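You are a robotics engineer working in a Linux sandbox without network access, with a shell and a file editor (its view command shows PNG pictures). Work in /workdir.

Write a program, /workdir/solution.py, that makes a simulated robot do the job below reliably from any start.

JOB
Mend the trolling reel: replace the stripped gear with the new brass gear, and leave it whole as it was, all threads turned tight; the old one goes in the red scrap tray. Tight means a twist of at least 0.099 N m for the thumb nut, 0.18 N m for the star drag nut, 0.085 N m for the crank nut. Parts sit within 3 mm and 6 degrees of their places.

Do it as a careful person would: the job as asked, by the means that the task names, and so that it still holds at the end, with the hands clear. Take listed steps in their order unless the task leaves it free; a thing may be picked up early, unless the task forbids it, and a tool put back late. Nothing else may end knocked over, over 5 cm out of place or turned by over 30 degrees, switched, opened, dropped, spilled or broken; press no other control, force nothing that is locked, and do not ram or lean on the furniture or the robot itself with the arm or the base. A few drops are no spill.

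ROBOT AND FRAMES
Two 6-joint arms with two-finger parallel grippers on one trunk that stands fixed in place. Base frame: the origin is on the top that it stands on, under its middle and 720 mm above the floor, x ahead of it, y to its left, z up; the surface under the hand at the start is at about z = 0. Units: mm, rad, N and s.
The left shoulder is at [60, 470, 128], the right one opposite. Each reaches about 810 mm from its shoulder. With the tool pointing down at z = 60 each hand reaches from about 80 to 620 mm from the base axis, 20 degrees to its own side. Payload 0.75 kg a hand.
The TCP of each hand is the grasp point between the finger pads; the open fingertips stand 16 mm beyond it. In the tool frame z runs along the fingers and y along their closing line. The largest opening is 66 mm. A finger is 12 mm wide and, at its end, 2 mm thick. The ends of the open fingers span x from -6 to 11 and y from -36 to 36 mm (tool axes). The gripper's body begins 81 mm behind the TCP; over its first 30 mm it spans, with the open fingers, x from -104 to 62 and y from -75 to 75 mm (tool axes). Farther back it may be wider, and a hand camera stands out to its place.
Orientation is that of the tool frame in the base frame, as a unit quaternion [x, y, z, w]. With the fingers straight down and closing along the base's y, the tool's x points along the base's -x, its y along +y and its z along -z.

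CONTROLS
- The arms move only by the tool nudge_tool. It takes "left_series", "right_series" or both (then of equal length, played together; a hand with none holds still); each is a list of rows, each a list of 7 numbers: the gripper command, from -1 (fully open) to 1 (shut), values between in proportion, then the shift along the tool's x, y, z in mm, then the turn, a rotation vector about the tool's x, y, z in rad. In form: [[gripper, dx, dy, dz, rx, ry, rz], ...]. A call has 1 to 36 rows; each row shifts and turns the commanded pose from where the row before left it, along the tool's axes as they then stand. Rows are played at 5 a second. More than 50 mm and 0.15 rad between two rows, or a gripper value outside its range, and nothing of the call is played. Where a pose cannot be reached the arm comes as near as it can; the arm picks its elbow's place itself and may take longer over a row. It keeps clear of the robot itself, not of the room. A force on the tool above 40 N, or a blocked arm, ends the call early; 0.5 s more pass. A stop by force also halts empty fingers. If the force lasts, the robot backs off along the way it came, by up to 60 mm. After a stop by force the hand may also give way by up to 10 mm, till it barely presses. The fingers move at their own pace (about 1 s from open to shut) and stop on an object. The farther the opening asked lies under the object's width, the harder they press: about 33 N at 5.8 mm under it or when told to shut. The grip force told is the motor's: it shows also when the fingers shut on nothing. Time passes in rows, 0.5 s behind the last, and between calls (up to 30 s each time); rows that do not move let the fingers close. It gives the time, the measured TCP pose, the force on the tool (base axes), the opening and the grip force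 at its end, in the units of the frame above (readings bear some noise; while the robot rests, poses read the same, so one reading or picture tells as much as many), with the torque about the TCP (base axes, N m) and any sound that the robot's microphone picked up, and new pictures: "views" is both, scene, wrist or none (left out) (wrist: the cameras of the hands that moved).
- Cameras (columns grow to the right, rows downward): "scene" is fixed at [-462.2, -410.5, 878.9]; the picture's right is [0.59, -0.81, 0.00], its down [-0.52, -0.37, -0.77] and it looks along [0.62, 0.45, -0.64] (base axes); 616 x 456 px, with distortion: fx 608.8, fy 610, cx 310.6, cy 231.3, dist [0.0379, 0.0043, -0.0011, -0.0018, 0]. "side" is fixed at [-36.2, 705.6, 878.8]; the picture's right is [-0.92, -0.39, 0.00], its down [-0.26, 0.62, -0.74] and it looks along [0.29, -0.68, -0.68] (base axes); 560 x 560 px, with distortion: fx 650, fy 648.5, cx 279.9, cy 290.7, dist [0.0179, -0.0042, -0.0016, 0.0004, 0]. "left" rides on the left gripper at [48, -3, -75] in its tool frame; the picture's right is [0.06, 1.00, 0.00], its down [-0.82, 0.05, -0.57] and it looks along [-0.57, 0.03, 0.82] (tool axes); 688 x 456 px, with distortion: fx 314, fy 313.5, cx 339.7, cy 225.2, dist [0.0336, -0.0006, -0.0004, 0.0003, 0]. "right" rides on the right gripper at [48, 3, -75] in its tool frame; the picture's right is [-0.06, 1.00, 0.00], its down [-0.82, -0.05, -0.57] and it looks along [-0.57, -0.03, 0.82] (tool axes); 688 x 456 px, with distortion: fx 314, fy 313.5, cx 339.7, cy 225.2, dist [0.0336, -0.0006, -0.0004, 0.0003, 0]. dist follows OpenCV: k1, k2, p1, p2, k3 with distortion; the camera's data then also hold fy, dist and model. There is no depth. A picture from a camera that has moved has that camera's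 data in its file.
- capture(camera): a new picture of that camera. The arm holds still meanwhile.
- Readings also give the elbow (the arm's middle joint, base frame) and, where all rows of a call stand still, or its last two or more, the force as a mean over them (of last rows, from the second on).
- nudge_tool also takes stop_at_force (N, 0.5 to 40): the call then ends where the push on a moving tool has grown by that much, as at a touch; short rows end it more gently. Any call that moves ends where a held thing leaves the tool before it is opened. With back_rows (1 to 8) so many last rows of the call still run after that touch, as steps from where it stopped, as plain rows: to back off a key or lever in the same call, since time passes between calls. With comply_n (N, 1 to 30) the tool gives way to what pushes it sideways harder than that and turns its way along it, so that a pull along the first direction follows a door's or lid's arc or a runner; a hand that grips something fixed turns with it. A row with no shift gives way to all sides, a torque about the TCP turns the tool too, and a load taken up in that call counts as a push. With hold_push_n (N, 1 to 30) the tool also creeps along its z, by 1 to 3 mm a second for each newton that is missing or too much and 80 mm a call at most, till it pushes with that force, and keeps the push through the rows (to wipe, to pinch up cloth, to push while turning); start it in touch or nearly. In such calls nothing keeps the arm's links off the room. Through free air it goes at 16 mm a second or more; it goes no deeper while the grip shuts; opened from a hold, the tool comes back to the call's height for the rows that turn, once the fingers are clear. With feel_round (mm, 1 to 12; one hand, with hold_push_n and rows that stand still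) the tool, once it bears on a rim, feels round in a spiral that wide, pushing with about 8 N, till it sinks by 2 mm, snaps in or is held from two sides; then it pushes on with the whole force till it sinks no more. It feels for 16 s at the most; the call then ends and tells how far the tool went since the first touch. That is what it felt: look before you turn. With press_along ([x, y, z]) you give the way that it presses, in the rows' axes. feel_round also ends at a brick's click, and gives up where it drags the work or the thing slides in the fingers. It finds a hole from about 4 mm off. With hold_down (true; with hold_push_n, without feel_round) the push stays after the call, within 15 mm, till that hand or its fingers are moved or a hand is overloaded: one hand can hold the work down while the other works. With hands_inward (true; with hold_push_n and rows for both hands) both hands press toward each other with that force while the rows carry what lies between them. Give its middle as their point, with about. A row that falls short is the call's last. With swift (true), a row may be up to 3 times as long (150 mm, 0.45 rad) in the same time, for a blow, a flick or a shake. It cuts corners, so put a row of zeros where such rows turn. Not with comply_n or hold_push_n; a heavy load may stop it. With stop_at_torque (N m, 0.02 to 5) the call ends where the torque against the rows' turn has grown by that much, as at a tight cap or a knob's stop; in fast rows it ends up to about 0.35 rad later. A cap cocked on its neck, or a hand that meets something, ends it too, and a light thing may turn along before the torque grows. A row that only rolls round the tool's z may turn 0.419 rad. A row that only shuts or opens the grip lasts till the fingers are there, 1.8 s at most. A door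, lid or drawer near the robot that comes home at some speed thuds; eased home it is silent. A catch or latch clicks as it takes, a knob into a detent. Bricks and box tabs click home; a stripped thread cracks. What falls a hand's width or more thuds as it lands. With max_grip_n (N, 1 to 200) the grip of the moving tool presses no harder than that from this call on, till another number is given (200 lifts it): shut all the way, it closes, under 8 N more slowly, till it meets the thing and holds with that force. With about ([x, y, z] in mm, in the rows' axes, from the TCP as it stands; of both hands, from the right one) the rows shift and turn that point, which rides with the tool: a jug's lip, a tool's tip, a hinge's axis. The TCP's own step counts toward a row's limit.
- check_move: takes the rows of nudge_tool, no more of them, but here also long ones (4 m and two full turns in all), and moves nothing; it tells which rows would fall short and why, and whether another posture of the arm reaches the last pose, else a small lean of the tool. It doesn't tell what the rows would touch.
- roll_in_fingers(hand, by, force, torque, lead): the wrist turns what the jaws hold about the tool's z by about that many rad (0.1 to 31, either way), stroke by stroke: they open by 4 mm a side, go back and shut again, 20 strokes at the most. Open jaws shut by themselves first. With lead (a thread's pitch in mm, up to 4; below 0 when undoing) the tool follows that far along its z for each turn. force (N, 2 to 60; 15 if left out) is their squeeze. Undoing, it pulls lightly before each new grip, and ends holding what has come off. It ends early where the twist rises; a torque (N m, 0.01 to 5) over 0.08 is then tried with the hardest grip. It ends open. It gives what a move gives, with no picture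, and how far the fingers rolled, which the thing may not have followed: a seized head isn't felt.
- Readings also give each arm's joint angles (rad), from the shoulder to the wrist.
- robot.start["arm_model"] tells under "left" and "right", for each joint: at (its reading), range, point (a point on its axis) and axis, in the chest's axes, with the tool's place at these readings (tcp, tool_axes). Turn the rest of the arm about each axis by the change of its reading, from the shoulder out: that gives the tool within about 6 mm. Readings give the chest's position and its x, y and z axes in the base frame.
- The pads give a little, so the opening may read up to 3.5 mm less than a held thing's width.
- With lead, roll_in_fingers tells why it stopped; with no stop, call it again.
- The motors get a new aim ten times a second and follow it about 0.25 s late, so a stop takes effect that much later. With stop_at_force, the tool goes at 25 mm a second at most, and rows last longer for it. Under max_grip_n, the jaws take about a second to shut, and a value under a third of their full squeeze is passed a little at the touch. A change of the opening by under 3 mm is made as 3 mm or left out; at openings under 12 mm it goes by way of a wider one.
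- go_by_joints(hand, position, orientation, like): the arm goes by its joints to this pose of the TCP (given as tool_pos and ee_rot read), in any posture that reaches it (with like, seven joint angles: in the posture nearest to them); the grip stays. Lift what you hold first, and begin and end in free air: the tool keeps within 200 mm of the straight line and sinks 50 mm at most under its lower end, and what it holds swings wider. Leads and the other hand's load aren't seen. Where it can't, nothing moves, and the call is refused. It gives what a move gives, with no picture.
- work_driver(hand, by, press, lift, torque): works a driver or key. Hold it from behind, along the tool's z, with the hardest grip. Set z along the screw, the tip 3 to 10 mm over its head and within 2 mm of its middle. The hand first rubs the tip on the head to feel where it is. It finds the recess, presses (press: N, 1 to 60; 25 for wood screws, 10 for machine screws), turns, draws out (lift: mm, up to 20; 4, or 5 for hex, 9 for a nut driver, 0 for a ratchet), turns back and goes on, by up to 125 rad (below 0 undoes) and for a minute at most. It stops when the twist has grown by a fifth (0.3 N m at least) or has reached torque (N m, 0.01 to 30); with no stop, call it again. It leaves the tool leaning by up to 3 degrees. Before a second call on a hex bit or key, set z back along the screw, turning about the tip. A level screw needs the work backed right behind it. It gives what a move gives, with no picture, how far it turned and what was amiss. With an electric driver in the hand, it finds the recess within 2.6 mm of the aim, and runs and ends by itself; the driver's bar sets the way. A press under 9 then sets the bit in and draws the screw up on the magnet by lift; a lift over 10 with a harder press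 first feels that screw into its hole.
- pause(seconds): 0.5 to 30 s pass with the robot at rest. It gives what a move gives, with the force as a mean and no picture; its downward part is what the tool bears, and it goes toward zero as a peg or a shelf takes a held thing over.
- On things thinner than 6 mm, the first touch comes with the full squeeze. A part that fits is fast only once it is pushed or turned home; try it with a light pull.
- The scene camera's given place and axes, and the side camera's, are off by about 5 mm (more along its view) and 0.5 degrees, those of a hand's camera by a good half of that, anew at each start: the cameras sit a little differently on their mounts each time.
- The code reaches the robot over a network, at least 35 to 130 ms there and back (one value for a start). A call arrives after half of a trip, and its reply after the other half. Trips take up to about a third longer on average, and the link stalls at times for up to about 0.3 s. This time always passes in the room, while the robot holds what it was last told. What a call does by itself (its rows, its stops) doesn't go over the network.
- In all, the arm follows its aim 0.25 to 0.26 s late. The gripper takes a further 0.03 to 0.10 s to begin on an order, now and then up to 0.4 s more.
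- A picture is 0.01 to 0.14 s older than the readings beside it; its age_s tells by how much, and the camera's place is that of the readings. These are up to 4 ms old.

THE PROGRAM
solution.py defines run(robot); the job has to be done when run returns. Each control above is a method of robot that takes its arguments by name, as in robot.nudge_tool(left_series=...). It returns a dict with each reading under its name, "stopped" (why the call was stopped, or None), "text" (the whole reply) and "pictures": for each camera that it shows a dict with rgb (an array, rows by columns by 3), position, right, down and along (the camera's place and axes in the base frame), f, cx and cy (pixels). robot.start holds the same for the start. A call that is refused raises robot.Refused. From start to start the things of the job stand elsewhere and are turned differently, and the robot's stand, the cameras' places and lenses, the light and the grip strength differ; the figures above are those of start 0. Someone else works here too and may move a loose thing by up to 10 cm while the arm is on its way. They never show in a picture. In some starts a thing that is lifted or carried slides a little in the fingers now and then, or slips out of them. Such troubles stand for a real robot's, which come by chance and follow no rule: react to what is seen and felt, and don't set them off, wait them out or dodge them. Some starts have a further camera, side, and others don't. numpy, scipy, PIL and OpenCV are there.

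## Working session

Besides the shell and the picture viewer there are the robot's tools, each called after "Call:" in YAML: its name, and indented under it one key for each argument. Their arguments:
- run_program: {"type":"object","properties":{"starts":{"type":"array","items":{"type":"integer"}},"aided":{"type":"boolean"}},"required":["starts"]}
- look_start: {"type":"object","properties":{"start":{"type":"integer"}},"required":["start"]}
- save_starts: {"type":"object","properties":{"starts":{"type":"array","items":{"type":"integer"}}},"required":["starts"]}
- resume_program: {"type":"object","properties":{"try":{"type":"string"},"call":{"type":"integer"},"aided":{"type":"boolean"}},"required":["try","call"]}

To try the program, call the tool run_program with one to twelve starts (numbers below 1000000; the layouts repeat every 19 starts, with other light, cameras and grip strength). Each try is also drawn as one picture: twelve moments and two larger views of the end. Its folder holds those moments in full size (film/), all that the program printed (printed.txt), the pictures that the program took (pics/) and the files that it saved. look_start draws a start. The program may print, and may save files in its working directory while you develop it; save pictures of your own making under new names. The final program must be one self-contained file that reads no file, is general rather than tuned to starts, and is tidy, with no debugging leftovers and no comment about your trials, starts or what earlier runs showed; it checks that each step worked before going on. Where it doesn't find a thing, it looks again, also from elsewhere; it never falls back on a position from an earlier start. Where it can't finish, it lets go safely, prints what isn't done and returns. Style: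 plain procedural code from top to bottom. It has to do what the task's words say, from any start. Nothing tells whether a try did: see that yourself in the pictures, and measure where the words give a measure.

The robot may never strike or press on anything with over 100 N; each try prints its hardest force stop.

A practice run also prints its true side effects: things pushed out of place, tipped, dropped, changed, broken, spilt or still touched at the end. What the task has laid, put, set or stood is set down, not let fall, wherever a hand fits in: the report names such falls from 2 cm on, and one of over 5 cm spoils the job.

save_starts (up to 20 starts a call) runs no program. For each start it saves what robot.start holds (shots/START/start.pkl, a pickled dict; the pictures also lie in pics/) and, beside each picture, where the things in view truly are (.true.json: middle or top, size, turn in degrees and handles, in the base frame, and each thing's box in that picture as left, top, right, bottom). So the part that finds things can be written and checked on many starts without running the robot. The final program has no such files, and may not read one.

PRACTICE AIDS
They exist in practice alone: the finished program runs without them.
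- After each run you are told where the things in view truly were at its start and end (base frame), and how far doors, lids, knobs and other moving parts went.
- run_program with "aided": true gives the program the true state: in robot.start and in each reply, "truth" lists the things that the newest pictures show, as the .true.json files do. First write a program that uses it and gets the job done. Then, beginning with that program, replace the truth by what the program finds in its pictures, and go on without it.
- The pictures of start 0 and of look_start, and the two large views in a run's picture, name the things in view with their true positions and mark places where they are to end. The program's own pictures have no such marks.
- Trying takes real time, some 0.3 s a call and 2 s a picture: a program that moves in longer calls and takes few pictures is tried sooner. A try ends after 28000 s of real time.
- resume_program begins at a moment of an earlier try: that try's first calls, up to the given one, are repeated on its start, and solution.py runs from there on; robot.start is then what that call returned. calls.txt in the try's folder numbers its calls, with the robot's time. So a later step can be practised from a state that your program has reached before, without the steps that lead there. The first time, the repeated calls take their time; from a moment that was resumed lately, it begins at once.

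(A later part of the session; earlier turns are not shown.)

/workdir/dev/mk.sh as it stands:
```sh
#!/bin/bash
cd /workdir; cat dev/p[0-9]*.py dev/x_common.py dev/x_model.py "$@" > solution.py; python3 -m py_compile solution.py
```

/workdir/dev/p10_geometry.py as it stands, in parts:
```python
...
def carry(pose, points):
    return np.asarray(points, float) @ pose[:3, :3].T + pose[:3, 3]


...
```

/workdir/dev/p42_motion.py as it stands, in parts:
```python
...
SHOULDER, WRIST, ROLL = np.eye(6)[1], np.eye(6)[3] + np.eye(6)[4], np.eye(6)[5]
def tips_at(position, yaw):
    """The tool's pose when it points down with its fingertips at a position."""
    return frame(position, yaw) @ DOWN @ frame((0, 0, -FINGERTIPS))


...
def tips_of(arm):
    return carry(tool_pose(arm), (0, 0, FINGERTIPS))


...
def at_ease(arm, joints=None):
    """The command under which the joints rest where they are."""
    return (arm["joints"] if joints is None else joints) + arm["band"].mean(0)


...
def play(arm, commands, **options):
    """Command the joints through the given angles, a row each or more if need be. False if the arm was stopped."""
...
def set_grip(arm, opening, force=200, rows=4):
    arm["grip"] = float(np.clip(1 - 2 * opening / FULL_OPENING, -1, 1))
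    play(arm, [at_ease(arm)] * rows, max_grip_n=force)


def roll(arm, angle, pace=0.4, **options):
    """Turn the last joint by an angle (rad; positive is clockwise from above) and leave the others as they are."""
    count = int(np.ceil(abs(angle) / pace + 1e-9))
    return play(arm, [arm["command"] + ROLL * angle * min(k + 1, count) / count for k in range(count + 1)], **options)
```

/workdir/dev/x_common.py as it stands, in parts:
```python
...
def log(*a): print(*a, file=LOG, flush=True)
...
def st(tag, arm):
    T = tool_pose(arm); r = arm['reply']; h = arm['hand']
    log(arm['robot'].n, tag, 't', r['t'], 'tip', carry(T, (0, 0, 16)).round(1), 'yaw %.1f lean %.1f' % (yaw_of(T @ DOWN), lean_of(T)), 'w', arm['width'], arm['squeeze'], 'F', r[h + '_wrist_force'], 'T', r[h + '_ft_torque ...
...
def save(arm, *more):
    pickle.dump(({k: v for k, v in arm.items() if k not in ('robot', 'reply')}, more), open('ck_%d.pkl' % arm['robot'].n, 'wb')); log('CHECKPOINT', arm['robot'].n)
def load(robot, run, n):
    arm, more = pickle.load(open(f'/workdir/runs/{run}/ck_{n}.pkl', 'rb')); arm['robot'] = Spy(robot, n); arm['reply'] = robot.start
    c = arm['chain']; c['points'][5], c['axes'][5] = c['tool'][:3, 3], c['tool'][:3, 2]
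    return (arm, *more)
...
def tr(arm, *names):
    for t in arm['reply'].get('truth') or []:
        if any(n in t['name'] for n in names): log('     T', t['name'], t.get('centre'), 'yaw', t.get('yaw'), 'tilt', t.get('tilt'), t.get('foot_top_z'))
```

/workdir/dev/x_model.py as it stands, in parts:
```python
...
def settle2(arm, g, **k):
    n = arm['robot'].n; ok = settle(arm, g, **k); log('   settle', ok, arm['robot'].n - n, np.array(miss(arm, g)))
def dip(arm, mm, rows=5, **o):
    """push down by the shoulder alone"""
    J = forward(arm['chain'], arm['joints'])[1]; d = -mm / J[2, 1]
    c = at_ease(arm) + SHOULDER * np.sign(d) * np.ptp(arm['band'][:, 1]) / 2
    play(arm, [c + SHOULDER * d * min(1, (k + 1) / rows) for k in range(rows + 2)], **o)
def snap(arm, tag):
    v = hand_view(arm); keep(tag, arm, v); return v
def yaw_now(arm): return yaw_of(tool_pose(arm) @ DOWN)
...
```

View /workdir/tmp/a.png

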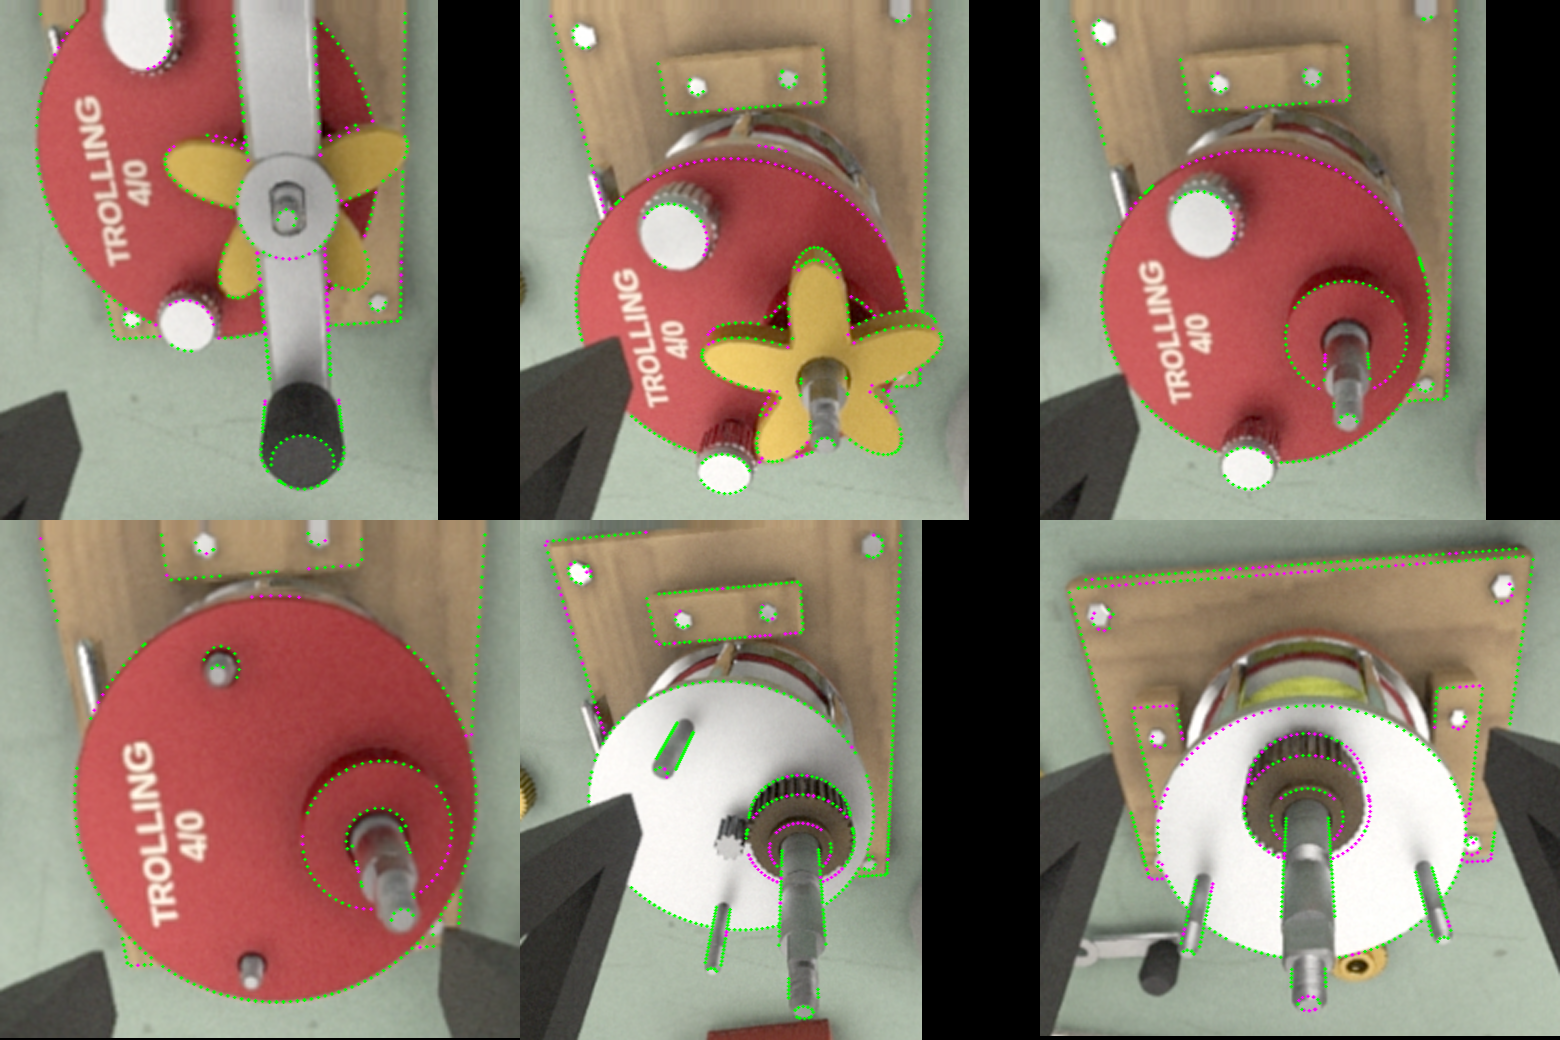

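```bash
cd /workdir; cat > dev/e12.py <<'E'
def run(robot):
    arm, W = load(robot, '008_start0', 105); robot = arm['robot']; gone = ('nut',)
    yaw = yaw_now(arm)
    for d in ((0, 0), (1, 0), (0, 1), (-1.6, 0), (0, -1.6), (2.3, 0), (0, 2.3), (-3, 0), (0, 0)):
        settle2(arm, tips_at(carry(W, (-20 + d[0], d[1], 162)), yaw), within=.35); p = tips_of(arm)
        dip(arm, 11); log(d, 'from', p.round(1), 'to', tips_of(arm).round(1), arm['reply']['right_wrist_force'], arm['width'])
        if d != (0, 0):
            c = arm['command']
            play(arm, [c + WRIST * s / 1000 * np.array([0,0,0,a,b,0]) for s, a, b in ((12,1,0),(12,0,1),(12,-1,0),(12,0,-1),(12,1,0),(0,0,0)) for _ in range(2)]); log('    wiggled', tips_of(arm).round(1))
        snap(arm, f'{d}'); tr(arm, 'crank nut')
        if robot.n > 105 + 60 and d == (0, 0): break
        dip(arm, -8, 2); log('    lifted', tips_of(arm).round(1))
    play(arm, [at_ease(arm)]); save(arm, W)
    for k in range(9):
        if k: set_grip(arm, 0, 15, 7)
        if k < 2: dip(arm, 2, 1)
        ok = roll(arm, 2.9 - arm['joints'][5], 0.2, stop_at_torque=0.2); st('rolled', arm); snap(arm, 'rolled'); tr(arm, 'crank nut')
        if not ok: break
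        set_grip(arm, 28); roll(arm, -2.9 - arm['joints'][5])
    save(arm, W)
E
dev/mk.sh dev/e12.py
```

```text
(no output)
```

Call:
resume_program:
  try: "008_start0"
  call: 105
  aided: true

```text
start 0: the program ran to its end; ended at 378 s after 99 calls; force stops 0; side effects: reel crank nut on the floor; picture: runs/016_start0/film.png
truly, at the start (base frame, mm): new brass gear middle [245.0, -94.0, 8.0], turned -46.0 degrees; reel side cover middle [125.0, -110.0, 100.0], turned -90.0 degrees; reel crank middle [105.0, -110.0, 154.0], turned -90.0 degrees; thumb nut middle [133.0, -79.0, 113.0], turned -90.0 degrees; thumb nut middle [133.0, -141.0, 113.0], turned -90.0 degrees; star drag nut middle [105.0, -112.0, 123.0], turned -90.0 degrees; crank nut middle [105.0, -110.0, 153.0], turned -90.0 degrees; red scrap tray top [137.0, 147.0, 4.0], turned -85.0 degrees; rod handle leaflet middle [444.0, 630.0, 133.0], turned -90.0 degrees; reel leaflet middle [435.0, -146.0, 133.0], turned -107.0 degrees; reel seat middle [176.0, 765.0, 36.0], turned -74.0 degrees; blue trim ring middle [40.0, 633.0, 4.0], turned -121.0 degrees
truly, at the end (base frame, mm): new brass gear middle [245.0, -94.0, 8.0], turned -46.0 degrees; reel side cover middle [125.0, -110.0, 100.0], turned -90.0 degrees; reel crank middle [105.0, -110.0, 154.0], turned -90.0 degrees; thumb nut middle [133.0, -79.0, 113.0], turned -90.0 degrees; thumb nut middle [133.0, -141.0, 113.0], turned -90.0 degrees; star drag nut middle [105.0, -112.0, 123.0], turned -90.0 degrees; crank nut middle [-356.0, -547.0, -712.0], turned -67.0 degrees; red scrap tray top [137.0, 147.0, 4.0], turned -85.0 degrees; red scrap tray middle [137.0, 147.0, 13.0], turned -85.0 degrees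; rod handle leaflet middle [444.0, 630.0, 133.0], turned -90.0 degrees; reel leaflet middle [435.0, -146.0, 133.0], turned -107.0 degrees; reel seat middle [176.0, 765.0, 36.0], turned -74.0 degrees; blue trim ring middle [40.0, 633.0, 4.0], turned -121.0 degrees
```

```bash
cd /workdir; cut -c1-250 runs/016_start0/log.txt
```

```text
   settle True 2 [0.23 0.47 0.5 ]
(0, 0) from [ 104.8 -110.1  162.5] to [ 105.  -109.2  156.3] [-1.5, -9.1, 10.2] 16.4
     T crank nut [105.0, -110.0, 159.0] yaw 46.0 tilt 0 [151.0, 166.0]
    lifted [ 104.8 -110.7  163.6]
   settle True 2 [0.34 0.03 0.26]
(1, 0) from [ 106.  -109.7  162. ] to [ 105.  -108.9  156.6] [-2.5, -15.0, 5.9] 16.4
    wiggled [ 104.9 -108.8  156.2]
     T crank nut [105.0, -110.0, 159.0] yaw 51.0 tilt 0 [151.0, 166.0]
    lifted [ 104.9 -108.7  165.4]
   settle True 5 [0.27 0.36 0.06]
(0, 1) from [ 105.3 -108.9  162.4] to [ 105.  -108.6  156.2] [-1.5, -13.2, 5.2] 16.4
    wiggled [ 105.  -108.6  156.1]
     T crank nut [105.0, -110.0, 159.0] yaw 51.0 tilt 0 [151.0, 166.0]
    lifted [ 104.9 -110.6  164.3]
   settle True 4 [0.11 0.36 0.22]
(-1.6, 0) from [ 103.3 -110.   161.6] to [ 105.1 -109.   156.5] [-0.8, -9.4, 4.5] 16.4
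    wiggled [ 105.1 -109.   156. ]
     T crank nut [105.0, -110.0, 159.0] yaw 47.0 tilt 0 [151.0, 166.0]
    lifted [ 105.6 -109.5  163.3]
   settle False 12 [0.65 0.29 0.44]
(0, -1.6) from [ 104.8 -111.   162.3] to [ 104.6 -110.1  156.2] [-1.7, -12.4, 5.4] 16.4
    wiggled [ 104.5 -110.2  156.1]
     T crank nut [105.0, -110.0, 159.0] yaw 51.0 tilt 0 [151.0, 166.0]
    lifted [ 105.  -111.1  165.4]
   settle True 4 [0.33 0.59 0.68]
(2.3, 0) from [ 107.1 -110.3  162.6] to [ 107.4 -109.3  158.3] [-0.7, -13.1, 7.0] 16.4
    wiggled [ 105.7 -107.8  154.2]
     T crank nut [105.0, -113.0, 159.0] yaw 40.0 tilt 19 [148.0, 171.0]
    lifted [ 106.  -108.5  161.1]
   settle False 12 [0.55 0.46 0.88]
(0, 2.3) from [ 104.5 -107.7  162.5] to [ 104.8 -107.6  154. ] [-0.4, -8.7, 1.6] 16.1
    wiggled [ 105.5 -106.1  153.7]
     T crank nut [104.0, -111.0, 159.0] yaw 44.0 tilt 15 [149.0, 170.0]
    lifted [ 105.5 -107.4  162.9]
   settle True 3 [0.19 0.15 0.54]
(-3, 0) from [ 101.8 -110.   162.1] to [ 101.5 -109.8  155.8] [-0.6, -8.0, 6.0] 16.1
    wiggled [ 101.4 -109.   154.3]
     T crank nut [100.0, -114.0, 161.0] yaw 48.0 tilt 3 [153.0, 169.0]
    lifted [ 101.1 -109.9  162.9]
   settle False 12 [0.93 0.33 0.85]
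(0, 0) from [ 104.2 -109.5  162.3] to [ 104.5 -108.5  154.3] [-0.7, -14.2, 2.3] 16.1
     T crank nut [103.0, -113.0, 161.0] yaw 49.0 tilt 4 [153.0, 169.0]
CHECKPOINT 195
197 rolled t 364.9 tip [ 104.7 -107.8  154.2] yaw -75.3 lean 1.4 w 16.1 13.2 F [1.7, -5.7, 4.8] T [-0.01, -0.16, 0.07] q6 2.89
     T crank nut [106.0, -113.0, 161.0] yaw 79.0 tilt 3 [153.0, 169.0]
   # 199 nudge_tool heard: thud
   # 200 nudge_tool heard: thud, thud, thud, thud
   # 203 nudge_tool stopped in row 5 (right hand): the held thing left the tool; the commanded pose is now the measured one
203 rolled t 377.3 tip [ 106.1 -107.1  154.5] yaw -151.7 lean 1.7 w 0.0 25.6 F [0.9, -1.3, 0.4] T [-0.24, -0.14, -0.03] q6 -2.06
     T crank nut [-356.0, -547.0, -712.0] yaw -67.0 tilt 0 [-720.0, -705.0]
CHECKPOINT 204
```

```bash
cd /workdir
cat > dev/e12.py <<'E'
def tq(arm, n=3):
    T = []
    for _ in range(n): play(arm, [arm['command']]); T.append(arm['reply']['right_ft_torque'][2])
    return T
def run(robot):
    arm, W = load(robot, '008_start0', 105); robot = arm['robot']; gone = ('nut',)
    roll(arm, -2.9 - arm['joints'][5]); yaw = yaw_now(arm)
    set_grip(arm, 0, 30)
    settle2(arm, tips_at(carry(W, (-20, -.5, 162)), yaw), within=.35); p = tips_of(arm)
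    dip(arm, 8); st('dipped', arm); snap(arm, 'on'); tr(arm, 'crank nut')
    for k in range(9):
        if k: set_grip(arm, 0, 15, 7)
        ok = roll(arm, 2.9 - arm['joints'][5], 0.2, stop_at_torque=0.12); st('rolled', arm); snap(arm, 'rolled'); tr(arm, 'crank nut')
        if not ok: break
        if k == 0:
            dip(arm, -8, 2); st('pulled', arm)
        play(arm, [at_ease(arm)]); set_grip(arm, 28); roll(arm, -2.9 - arm['joints'][5]); settle2(arm, tips_at(carry(W, (-20, 0, 155.5 - .92 * (k + 1))), yaw_now(arm)), within=.7, height=1.5)
    save(arm, W)
    set_grip(arm, 28); roll(arm, -1 - arm['joints'][5]); set_grip(arm, 0, 200, 8); st('hard', arm); q0 = arm['joints'][5]
    for k in range(26):
        ok = roll(arm, 0.015 if k < 16 else .05); T = tq(arm); play(arm, [arm['command']], views='wrist')
        log(k, 'q6 %.3f lag %.3f' % (arm['joints'][5] - q0, arm['command'][5] - arm['joints'][5]), T, arm['squeeze'], [(t['yaw'], t['foot_top_z']) for t in arm['reply']['truth'] if 'crank' in t['name']])
E
dev/mk.sh dev/e12.py
```

```text
(no output)
```

Call:
resume_program:
  try: "008_start0"
  call: 105
  aided: true

```text
start 0: the program ran to its end; ended at 448 s after 190 calls; force stops 0; side effects: reel crank nut is still touched; picture: runs/017_start0/film.png
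truly, at the start (base frame, mm): new brass gear middle [245.0, -94.0, 8.0], turned -46.0 degrees; reel side cover middle [125.0, -110.0, 100.0], turned -90.0 degrees; reel crank middle [105.0, -110.0, 154.0], turned -90.0 degrees; thumb nut middle [133.0, -79.0, 113.0], turned -90.0 degrees; thumb nut middle [133.0, -141.0, 113.0], turned -90.0 degrees; star drag nut middle [105.0, -112.0, 123.0], turned -90.0 degrees; crank nut middle [105.0, -110.0, 153.0], turned -90.0 degrees; red scrap tray top [137.0, 147.0, 4.0], turned -85.0 degrees; rod handle leaflet middle [444.0, 630.0, 133.0], turned -90.0 degrees; reel leaflet middle [435.0, -146.0, 133.0], turned -107.0 degrees; reel seat middle [176.0, 765.0, 36.0], turned -74.0 degrees; blue trim ring middle [40.0, 633.0, 4.0], turned -121.0 degrees
truly, at the end (base frame, mm): new brass gear middle [245.0, -94.0, 8.0], turned -46.0 degrees; reel side cover middle [125.0, -110.0, 100.0], turned -90.0 degrees; reel crank middle [105.0, -110.0, 154.0], turned -90.0 degrees; thumb nut middle [133.0, -79.0, 113.0], turned -90.0 degrees; thumb nut middle [133.0, -141.0, 113.0], turned -90.0 degrees; star drag nut middle [105.0, -112.0, 123.0], turned -90.0 degrees; crank nut middle [105.0, -110.0, 153.0], turned 43.0 degrees; red scrap tray top [137.0, 147.0, 4.0], turned -85.0 degrees; red scrap tray middle [137.0, 147.0, 13.0], turned -85.0 degrees; rod handle leaflet middle [444.0, 630.0, 133.0], turned -90.0 degrees; reel leaflet middle [435.0, -146.0, 133.0], turned -107.0 degrees; reel seat middle [176.0, 765.0, 36.0], turned -74.0 degrees; blue trim ring middle [40.0, 633.0, 4.0], turned -121.0 degrees
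```

```bash
cd /workdir; cut -c1-250 runs/017_start0/log.txt
```

```text
   settle True 3 [0.18 0.58 0.51]
111 dipped t 190.1 tip [ 104.7 -110.   156.5] yaw -105.1 lean 0.8 w 16.1 32.9 F [-1.8, -9.8, 3.1] T [0.26, 0.07, -0.03] q6 -2.89
     T crank nut [105.0, -110.0, 159.0] yaw 46.0 tilt 0 [151.0, 166.0]
113 rolled t 197.6 tip [ 104.6 -109.8  155.5] yaw -76.9 lean 0.9 w 16.1 32.8 F [-1.0, -4.3, 4.8] T [0.21, 0.19, 0.07] q6 2.90
     T crank nut [105.0, -110.0, 158.0] yaw 78.0 tilt 0 [150.0, 166.0]
115 pulled t 199.9 tip [ 104.9 -109.9  155.6] yaw -77.0 lean 0.9 w 16.1 32.9 F [0.8, 12.6, -16.4] T [0.01, -0.15, 0.03] q6 2.90
   settle True 0 [0.2  1.15 0.9 ]
120 rolled t 217.7 tip [ 104.9 -110.   155.5] yaw -76.4 lean 0.9 w 16.9 16.2 F [-0.1, 1.8, -0.2] T [0.33, 0.05, 0.01] q6 2.89
     T crank nut [105.0, -110.0, 157.0] yaw 111.0 tilt 0 [150.0, 165.0]
   settle True 2 [0.27 0.45 0.5 ]
128 rolled t 238.8 tip [ 104.9 -110.5  153.6] yaw -76.7 lean 0.3 w 16.9 12.5 F [0.1, -2.3, -2.4] T [0.47, 0.05, 0.02] q6 2.90
     T crank nut [105.0, -110.0, 156.0] yaw 138.0 tilt 0 [149.0, 164.0]
   settle True 1 [0.09 0.82 0.59]
135 rolled t 258.4 tip [ 104.7 -110.   152.8] yaw -76.9 lean 0.6 w 16.4 15.7 F [-0.4, 6.9, 1.5] T [-0.18, -0.08, 0.1] q6 2.90
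     T crank nut [105.0, -110.0, 155.0] yaw 169.0 tilt 0 [148.0, 163.0]
   settle True 2 [0.52 0.61 0.83]
143 rolled t 279.8 tip [ 104.8 -110.5  151.9] yaw -77.2 lean 0.9 w 16.6 15.2 F [1.3, 8.5, 0.1] T [0.23, -0.15, 0.09] q6 2.90
     T crank nut [105.0, -110.0, 154.0] yaw -150.0 tilt 0 [147.0, 162.0]
   settle True 6 [0.52 0.07 0.32]
155 rolled t 310.2 tip [ 104.8 -110.1  150.6] yaw -76.4 lean 0.4 w 17.2 12.4 F [-0.1, -0.6, 0.7] T [0.04, 0.08, 0.03] q6 2.89
     T crank nut [105.0, -110.0, 153.0] yaw -119.0 tilt 0 [146.0, 161.0]
   settle True 0 [0.41 1.45 0.39]
   # 161 nudge_tool stopped in row 22 (right hand): the torque grew by the amount asked; the commanded pose is now the measured one
161 rolled t 327.6 tip [ 104.2 -110.2  151.2] yaw 19.7 lean 0.6 w 16.4 15.9 F [-0.2, -1.9, 0.2] T [0.06, 0.1, -0.11] q6 1.21
     T crank nut [105.0, -110.0, 153.0] yaw 48.0 tilt 0 [145.0, 160.0]
CHECKPOINT 162
165 hard t 334.2 tip [ 104.  -109.6  151.4] yaw 147.3 lean 0.2 w 16.6 33.0 F [0.2, 3.3, 2.7] T [-0.24, 0.24, 0.05] q6 -1.00
0 q6 -0.000 lag 0.007 [0.12, 0.11, 0.13] 33.5 [(-90.0, [137.0, 170.0]), (48.0, [145.0, 160.0])]
1 q6 0.014 lag 0.008 [0.17, 0.16, 0.14] 32.9 [(-90.0, [137.0, 170.0]), (47.0, [145.0, 160.0])]
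2 q6 0.031 lag 0.006 [0.16, 0.16, 0.11] 33.3 [(-90.0, [137.0, 170.0]), (47.0, [145.0, 160.0])]
3 q6 0.047 lag 0.005 [0.13, 0.12, 0.16] 32.7 [(-90.0, [137.0, 170.0]), (47.0, [145.0, 160.0])]
4 q6 0.065 lag 0.002 [0.14, 0.1, 0.09] 33.8 [(-90.0, [137.0, 170.0]), (46.0, [145.0, 160.0])]
5 q6 0.075 lag 0.007 [0.16, 0.18, 0.15] 32.7 [(-90.0, [137.0, 170.0]), (46.0, [145.0, 160.0])]
6 q6 0.089 lag 0.008 [0.18, 0.2, 0.16] 32.9 [(-90.0, [137.0, 170.0]), (46.0, [145.0, 160.0])]
7 q6 0.106 lag 0.006 [0.12, 0.12, 0.11] 33.2 [(-90.0, [137.0, 170.0]), (46.0, [145.0, 160.0])]
8 q6 0.126 lag 0.001 [0.13, 0.16, 0.09] 32.4 [(-90.0, [137.0, 170.0]), (46.0, [145.0, 160.0])]
9 q6 0.138 lag 0.004 [0.1, 0.11, 0.08] 33.5 [(-90.0, [137.0, 170.0]), (45.0, [145.0, 160.0])]
10 q6 0.149 lag 0.008 [0.17, 0.13, 0.16] 32.8 [(-90.0, [137.0, 170.0]), (45.0, [145.0, 160.0])]
11 q6 0.166 lag 0.006 [0.12, 0.09, 0.1] 32.7 [(-90.0, [137.0, 170.0]), (45.0, [145.0, 160.0])]
12 q6 0.183 lag 0.004 [0.13, 0.09, 0.14] 32.9 [(-90.0, [137.0, 170.0]), (45.0, [145.0, 160.0])]
13 q6 0.203 lag -0.001 [0.19, 0.13, 0.14] 33.0 [(-90.0, [137.0, 170.0]), (45.0, [145.0, 160.0])]
14 q6 0.214 lag 0.003 [0.09, 0.08, 0.05] 33.1 [(-90.0, [137.0, 170.0]), (45.0, [145.0, 160.0])]
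15 q6 0.227 lag 0.005 [0.08, 0.06, 0.06] 33.0 [(-90.0, [137.0, 170.0]), (45.0, [145.0, 160.0])]
16 q6 0.279 lag 0.003 [0.19, 0.17, 0.15] 33.1 [(-90.0, [137.0, 170.0]), (43.0, [145.0, 160.0])]
17 q6 0.329 lag 0.003 [0.19, 0.19, 0.12] 33.0 [(-90.0, [137.0, 170.0]), (44.0, [145.0, 160.0])]
18 q6 0.384 lag -0.002 [0.07, 0.06, 0.0] 32.9 [(-90.0, [137.0, 170.0]), (44.0, [145.0, 160.0])]
19 q6 0.432 lag -0.000 [0.15, 0.13, 0.1] 33.5 [(-90.0, [137.0, 170.0]), (44.0, [145.0, 160.0])]
20 q6 0.483 lag -0.001 [0.12, 0.08, -0.04] 33.5 [(-90.0, [137.0, 170.0]), (44.0, [145.0, 160.0])]
21 q6 0.528 lag 0.004 [0.13, 0.06, 0.1] 33.1 [(-90.0, [137.0, 170.0]), (44.0, [145.0, 160.0])]
22 q6 0.582 lag -0.000 [0.05, 0.05, 0.04] 33.0 [(-90.0, [137.0, 170.0]), (44.0, [145.0, 160.0])]
23 q6 0.627 lag 0.005 [0.21, 0.18, 0.14] 32.8 [(-90.0, [137.0, 170.0]), (43.0, [145.0, 160.0])]
24 q6 0.671 lag 0.011 [0.25, 0.24, 0.2] 33.4 [(-90.0, [137.0, 170.0]), (43.0, [145.0, 160.0])]
25 q6 0.717 lag 0.014 [0.3, 0.32, 0.26] 32.5 [(-90.0, [137.0, 170.0]), (43.0, [145.0, 160.0])]
```

```bash
cd /workdir; cat > dev/e13.py <<'E'
def run(robot):
    arm, W = load(robot, '017_start0', 162); robot = arm['robot']
    def yw(): play(arm, [arm['command']], views='wrist'); return [(t['yaw'], t['foot_top_z']) for t in arm['reply']['truth'] if 'crank nut' in t['name']]
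    for force, lim, pace in ((200, .1, .05), (200, .15, .05), (200, .2, .05), (200, .25, .05), (200, .3, .05), (200, .2, .15), (200, .3, .15), (200, .4, .15), (200, .6, .15), (200, 1, .4), (200, 1, .4)):
        set_grip(arm, 28); roll(arm, -2.5 - arm['joints'][5]); settle2(arm, tips_at(carry(W, (-20, 0, 149)), yaw_now(arm)), within=.6, height=1.5)
        set_grip(arm, 0, force, 8); q0 = arm['joints'][5]
        ok = roll(arm, min(5, pace * 34), pace, stop_at_torque=lim); r = arm['reply']
        log(force, lim, pace, ok, 'rolled %.2f' % (arm['joints'][5] - q0), r['right_ft_torque'][2], arm['squeeze'], arm['width'], yw())
    set_grip(arm, 28); roll(arm, 2.5 - arm['joints'][5])
    for force, lim, pace in ((200, .06, .03), (200, .1, .03), (200, .15, .03), (200, .2, .03), (200, .25, .03), (200, .3, .03), (200, .4, .03)):
        set_grip(arm, 0, force, 8); q0 = arm['joints'][5]
        ok = roll(arm, -pace * 15, pace, stop_at_torque=lim); r = arm['reply']
        log('undo', force, lim, pace, ok, 'rolled %.2f' % (arm['joints'][5] - q0), r['right_ft_torque'][2], arm['squeeze'], arm['width'], yw())
        set_grip(arm, 28)
E
dev/mk.sh dev/e13.py
```

```text
(no output)
```

Call:
resume_program:
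  try: "017_start0"
  call: 162
  aided: true

```text
start 0: the program ran to its end; ended at 586 s after 130 calls; force stops 12, the hardest at 58 N; side effects: none; picture: runs/018_start0/film.png
truly, at the start (base frame, mm): new brass gear middle [245.0, -94.0, 8.0], turned -46.0 degrees; reel side cover middle [125.0, -110.0, 100.0], turned -90.0 degrees; reel crank middle [105.0, -110.0, 154.0], turned -90.0 degrees; thumb nut middle [133.0, -79.0, 113.0], turned -90.0 degrees; thumb nut middle [133.0, -141.0, 113.0], turned -90.0 degrees; star drag nut middle [105.0, -112.0, 123.0], turned -90.0 degrees; crank nut middle [105.0, -110.0, 153.0], turned -90.0 degrees; red scrap tray top [137.0, 147.0, 4.0], turned -85.0 degrees; rod handle leaflet middle [444.0, 630.0, 133.0], turned -90.0 degrees; reel leaflet middle [435.0, -146.0, 133.0], turned -107.0 degrees; reel seat middle [176.0, 765.0, 36.0], turned -74.0 degrees; blue trim ring middle [40.0, 633.0, 4.0], turned -121.0 degrees
truly, at the end (base frame, mm): new brass gear middle [245.0, -94.0, 8.0], turned -46.0 degrees; reel side cover middle [125.0, -110.0, 100.0], turned -90.0 degrees; reel crank middle [105.0, -110.0, 154.0], turned -83.0 degrees; thumb nut middle [133.0, -79.0, 113.0], turned -90.0 degrees; thumb nut middle [133.0, -141.0, 113.0], turned -90.0 degrees; star drag nut middle [105.0, -112.0, 123.0], turned -90.0 degrees; crank nut middle [105.0, -110.0, 153.0], turned 44.0 degrees; red scrap tray top [137.0, 147.0, 4.0], turned -85.0 degrees; red scrap tray middle [137.0, 147.0, 13.0], turned -85.0 degrees; rod handle leaflet middle [444.0, 630.0, 133.0], turned -90.0 degrees; reel leaflet middle [435.0, -146.0, 133.0], turned -107.0 degrees; reel seat middle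 [176.0, 765.0, 36.0], turned -74.0 degrees; blue trim ring middle [40.0, 633.0, 4.0], turned -121.0 degrees
```

```bash
cd /workdir; cut -c1-200 runs/018_start0/log.txt | grep -v settle | sed 's/(right hand): the torque grew.*one//'
```

```text
   # 167 nudge_tool stopped in row 3 
200 0.1 0.05 False rolled 0.06 -0.19 33.3 16.9 [(44.0, [145.0, 160.0])]
   # 172 nudge_tool stopped in row 3 
200 0.15 0.05 False rolled 0.05 -0.16 32.7 16.6 [(44.0, [145.0, 160.0])]
   # 177 nudge_tool stopped in row 3 
200 0.2 0.05 False rolled 0.05 -0.15 32.9 16.9 [(44.0, [145.0, 160.0])]
   # 182 nudge_tool stopped in row 4 
200 0.25 0.05 False rolled 0.05 -0.14 33.5 16.9 [(44.0, [145.0, 160.0])]
   # 188 nudge_tool stopped in row 32 
200 0.3 0.05 False rolled 1.48 -0.1 32.6 15.1 [(44.0, [145.0, 160.0])]
   # 194 nudge_tool stopped in row 12 
200 0.2 0.15 False rolled 1.51 -0.17 32.3 13.8 [(47.0, [145.0, 160.0])]
   # 201 nudge_tool stopped in row 14 (right hand): the held thing left the tool; the commanded pose is now the measured one
200 0.3 0.15 False rolled 1.96 -0.01 26.0 0.0 [(45.0, [145.0, 160.0])]
   # 208 nudge_tool stops so far: 1, the hardest at 40 N | stopped in row 4 (right hand): the force on the tool passed its limit at 40 N (the readings are from after the stop); the commanded pose is n
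   # 209 nudge_tool stops so far: 1, the hardest at 40 N
   # 210 nudge_tool stops so far: 1, the hardest at 40 N
   # 211 nudge_tool stops so far: 1, the hardest at 40 N
   # 212 nudge_tool stops so far: 1, the hardest at 40 N
   # 213 nudge_tool stops so far: 2, the hardest at 40 N | stopped in row 3 (right hand): the force on the tool passed its limit at 40 N (the readings are from after the stop); the commanded pose is n
   # 214 nudge_tool stops so far: 2, the hardest at 40 N
   # 215 nudge_tool stops so far: 2, the hardest at 40 N
   # 216 nudge_tool stops so far: 2, the hardest at 40 N
   # 217 nudge_tool stops so far: 2, the hardest at 40 N
   # 218 nudge_tool stops so far: 2, the hardest at 40 N | stopped in row 22 (right hand): the held thing left the tool; the commanded pose is now the measured one
   # 219 nudge_tool stops so far: 2, the hardest at 40 N
200 0.4 0.15 False rolled 3.19 -0.03 25.8 0.0 [(44.0, [145.0, 160.0])]
   # 220 nudge_tool stops so far: 2, the hardest at 40 N
   # 221 nudge_tool stops so far: 3, the hardest at 40 N | stopped in row 8 (right hand): the arm was blocked (hand on something outside); the commanded pose is now the measured one
   # 222 nudge_tool stops so far: 3, the hardest at 40 N
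   # 223 nudge_tool stops so far: 3, the hardest at 40 N
   # 224 nudge_tool stops so far: 3, the hardest at 40 N
   # 225 nudge_tool stops so far: 3, the hardest at 40 N
   # 226 nudge_tool stops so far: 3, the hardest at 40 N
   # 227 nudge_tool stops so far: 3, the hardest at 40 N
   # 228 nudge_tool stops so far: 3, the hardest at 40 N
   # 229 nudge_tool stops so far: 3, the hardest at 40 N
   # 230 nudge_tool stops so far: 3, the hardest at 40 N
   # 231 nudge_tool stops so far: 3, the hardest at 40 N
   # 232 nudge_tool stops so far: 3, the hardest at 40 N
   # 233 nudge_tool stops so far: 3, the hardest at 40 N
   # 234 nudge_tool stops so far: 3, the hardest at 40 N
   # 235 nudge_tool stops so far: 3, the hardest at 40 N | stopped in row 23 (right hand): the held thing left the tool; the commanded pose is now the measured one
   # 236 nudge_tool stops so far: 3, the hardest at 40 N
200 0.6 0.15 False rolled 3.21 -0.01 25.8 0.0 [(47.0, [145.0, 160.0])]
   # 237 nudge_tool stops so far: 3, the hardest at 40 N
   # 238 nudge_tool stops so far: 4, the hardest at 58 N | stopped in row 8 (right hand): the force on the tool passed its limit at 58 N (the readings are from after the stop); the commanded pose is n
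   # 239 nudge_tool stops so far: 5, the hardest at 58 N | stopped in row 4 (right hand): the force on the tool passed its limit at 42 N (the readings are from after the stop); the commanded pose is n
   # 240 nudge_tool stops so far: 6, the hardest at 58 N | stopped in row 4 (right hand): the force on the tool passed its limit at 42 N (the readings are from after the stop); the commanded pose is n
   # 241 nudge_tool stops so far: 7, the hardest at 58 N | stopped in row 4 (right hand): the force on the tool passed its limit at 40 N (the readings are from after the stop); the commanded pose is n
   # 242 nudge_tool stops so far: 8, the hardest at 58 N | stopped in row 3 (right hand): the force on the tool passed its limit at 40 N (the readings are from after the stop); the commanded pose is n
   # 243 nudge_tool stops so far: 8, the hardest at 58 N
   # 244 nudge_tool stops so far: 8, the hardest at 58 N
   # 245 nudge_tool stops so far: 8, the hardest at 58 N
   # 246 nudge_tool stops so far: 8, the hardest at 58 N
   # 247 nudge_tool stops so far: 8, the hardest at 58 N
   # 248 nudge_tool stops so far: 8, the hardest at 58 N
   # 249 nudge_tool stops so far: 8, the hardest at 58 N | stopped in row 7 (right hand): the held thing left the tool; the commanded pose is now the measured one
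   # 250 nudge_tool stops so far: 8, the hardest at 58 N
200 1 0.4 False rolled 2.62 0.0 23.4 0.0 [(45.0, [145.0, 160.0])]
   # 251 nudge_tool stops so far: 8, the hardest at 58 N
   # 252 nudge_tool stops so far: 9, the hardest at 58 N | stopped in row 9 (right hand): the force on the tool passed its limit at 58 N (the readings are from after the stop); the commanded pose is n
   # 253 nudge_tool stops so far: 10, the hardest at 58 N | stopped in row 3 (right hand): the force on the tool passed its limit at 42 N (the readings are from after the stop); the commanded pose is 
   # 254 nudge_tool stops so far: 11, the hardest at 58 N | stopped in row 3 (right hand): the force on the tool passed its limit at 43 N (the readings are from after the stop); the commanded pose is 
   # 255 nudge_tool stops so far: 12, the hardest at 58 N | stopped in row 3 (right hand): the force on the tool passed its limit at 40 N (the readings are from after the stop); the commanded pose is 
   # 256 nudge_tool stops so far: 13, the hardest at 58 N | stopped in row 3 (right hand): the force on the tool passed its limit at 40 N (the readings are from after the stop); the commanded pose is 
   # 257 nudge_tool stops so far: 13, the hardest at 58 N
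   # 258 nudge_tool stops so far: 13, the hardest at 58 N
   # 259 nudge_tool stops so far: 13, the hardest at 58 N
   # 260 nudge_tool stops so far: 13, the hardest at 58 N
   # 261 nudge_tool stops so far: 13, the hardest at 58 N | stopped in row 9 (right hand): the held thing left the tool; the commanded pose is now the measured one
   # 262 nudge_tool stops so far: 13, the hardest at 58 N
200 1 0.4 False rolled 2.55 0.04 25.9 0.0 [(44.0, [145.0, 160.0])]
   # 263 nudge_tool stops so far: 13, the hardest at 58 N
   # 264 nudge_tool stops so far: 13, the hardest at 58 N
   # 265 nudge_tool stops so far: 13, the hardest at 58 N
   # 266 nudge_tool stops so far: 13, the hardest at 58 N
   # 267 nudge_tool stops so far: 13, the hardest at 58 N
undo 200 0.06 0.03 True rolled -0.45 -0.05 25.6 0.0 [(44.0, [145.0, 160.0])]
   # 268 nudge_tool stops so far: 13, the hardest at 58 N
   # 269 nudge_tool stops so far: 13, the hardest at 58 N
   # 270 nudge_tool stops so far: 13, the hardest at 58 N
   # 271 nudge_tool stops so far: 13, the hardest at 58 N
undo 200 0.1 0.03 True rolled -0.45 -0.04 25.5 0.0 [(44.0, [145.0, 160.0])]
   # 272 nudge_tool stops so far: 13, the hardest at 58 N
   # 273 nudge_tool stops so far: 13, the hardest at 58 N
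   # 274 nudge_tool stops so far: 13, the hardest at 58 N
   # 275 nudge_tool stops so far: 13, the hardest at 58 N
undo 200 0.15 0.03 True rolled -0.45 -0.01 25.4 0.0 [(44.0, [145.0, 160.0])]
   # 276 nudge_tool stops so far: 13, the hardest at 58 N
   # 277 nudge_tool stops so far: 13, the hardest at 58 N
   # 278 nudge_tool stops so far: 13, the hardest at 58 N
   # 279 nudge_tool stops so far: 13, the hardest at 58 N
undo 200 0.2 0.03 True rolled -0.45 -0.08 25.7 0.0 [(44.0, [145.0, 160.0])]
   # 280 nudge_tool stops so far: 13, the hardest at 58 N
   # 281 nudge_tool stops so far: 13, the hardest at 58 N
   # 282 nudge_tool stops so far: 13, the hardest at 58 N
   # 283 nudge_tool stops so far: 13, the hardest at 58 N
undo 200 0.25 0.03 True rolled -0.46 -0.1 25.4 0.0 [(44.0, [145.0, 160.0])]
   # 284 nudge_tool stops so far: 13, the hardest at 58 N
   # 285 nudge_tool stops so far: 13, the hardest at 58 N
   # 286 nudge_tool stops so far: 13, the hardest at 58 N
   # 287 nudge_tool stops so far: 13, the hardest at 58 N
undo 200 0.3 0.03 True rolled -0.44 -0.1 25.8 0.0 [(44.0, [145.0, 160.0])]
   # 288 nudge_tool stops so far: 13, the hardest at 58 N
   # 289 nudge_tool stops so far: 13, the hardest at 58 N
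   # 290 nudge_tool stops so far: 13, the hardest at 58 N
   # 291 nudge_tool stops so far: 13, the hardest at 58 N
undo 200 0.4 0.03 True rolled -0.46 -0.02 25.6 0.0 [(44.0, [145.0, 160.0])]
   # 292 nudge_tool stops so far: 13, the hardest at 58 N
```

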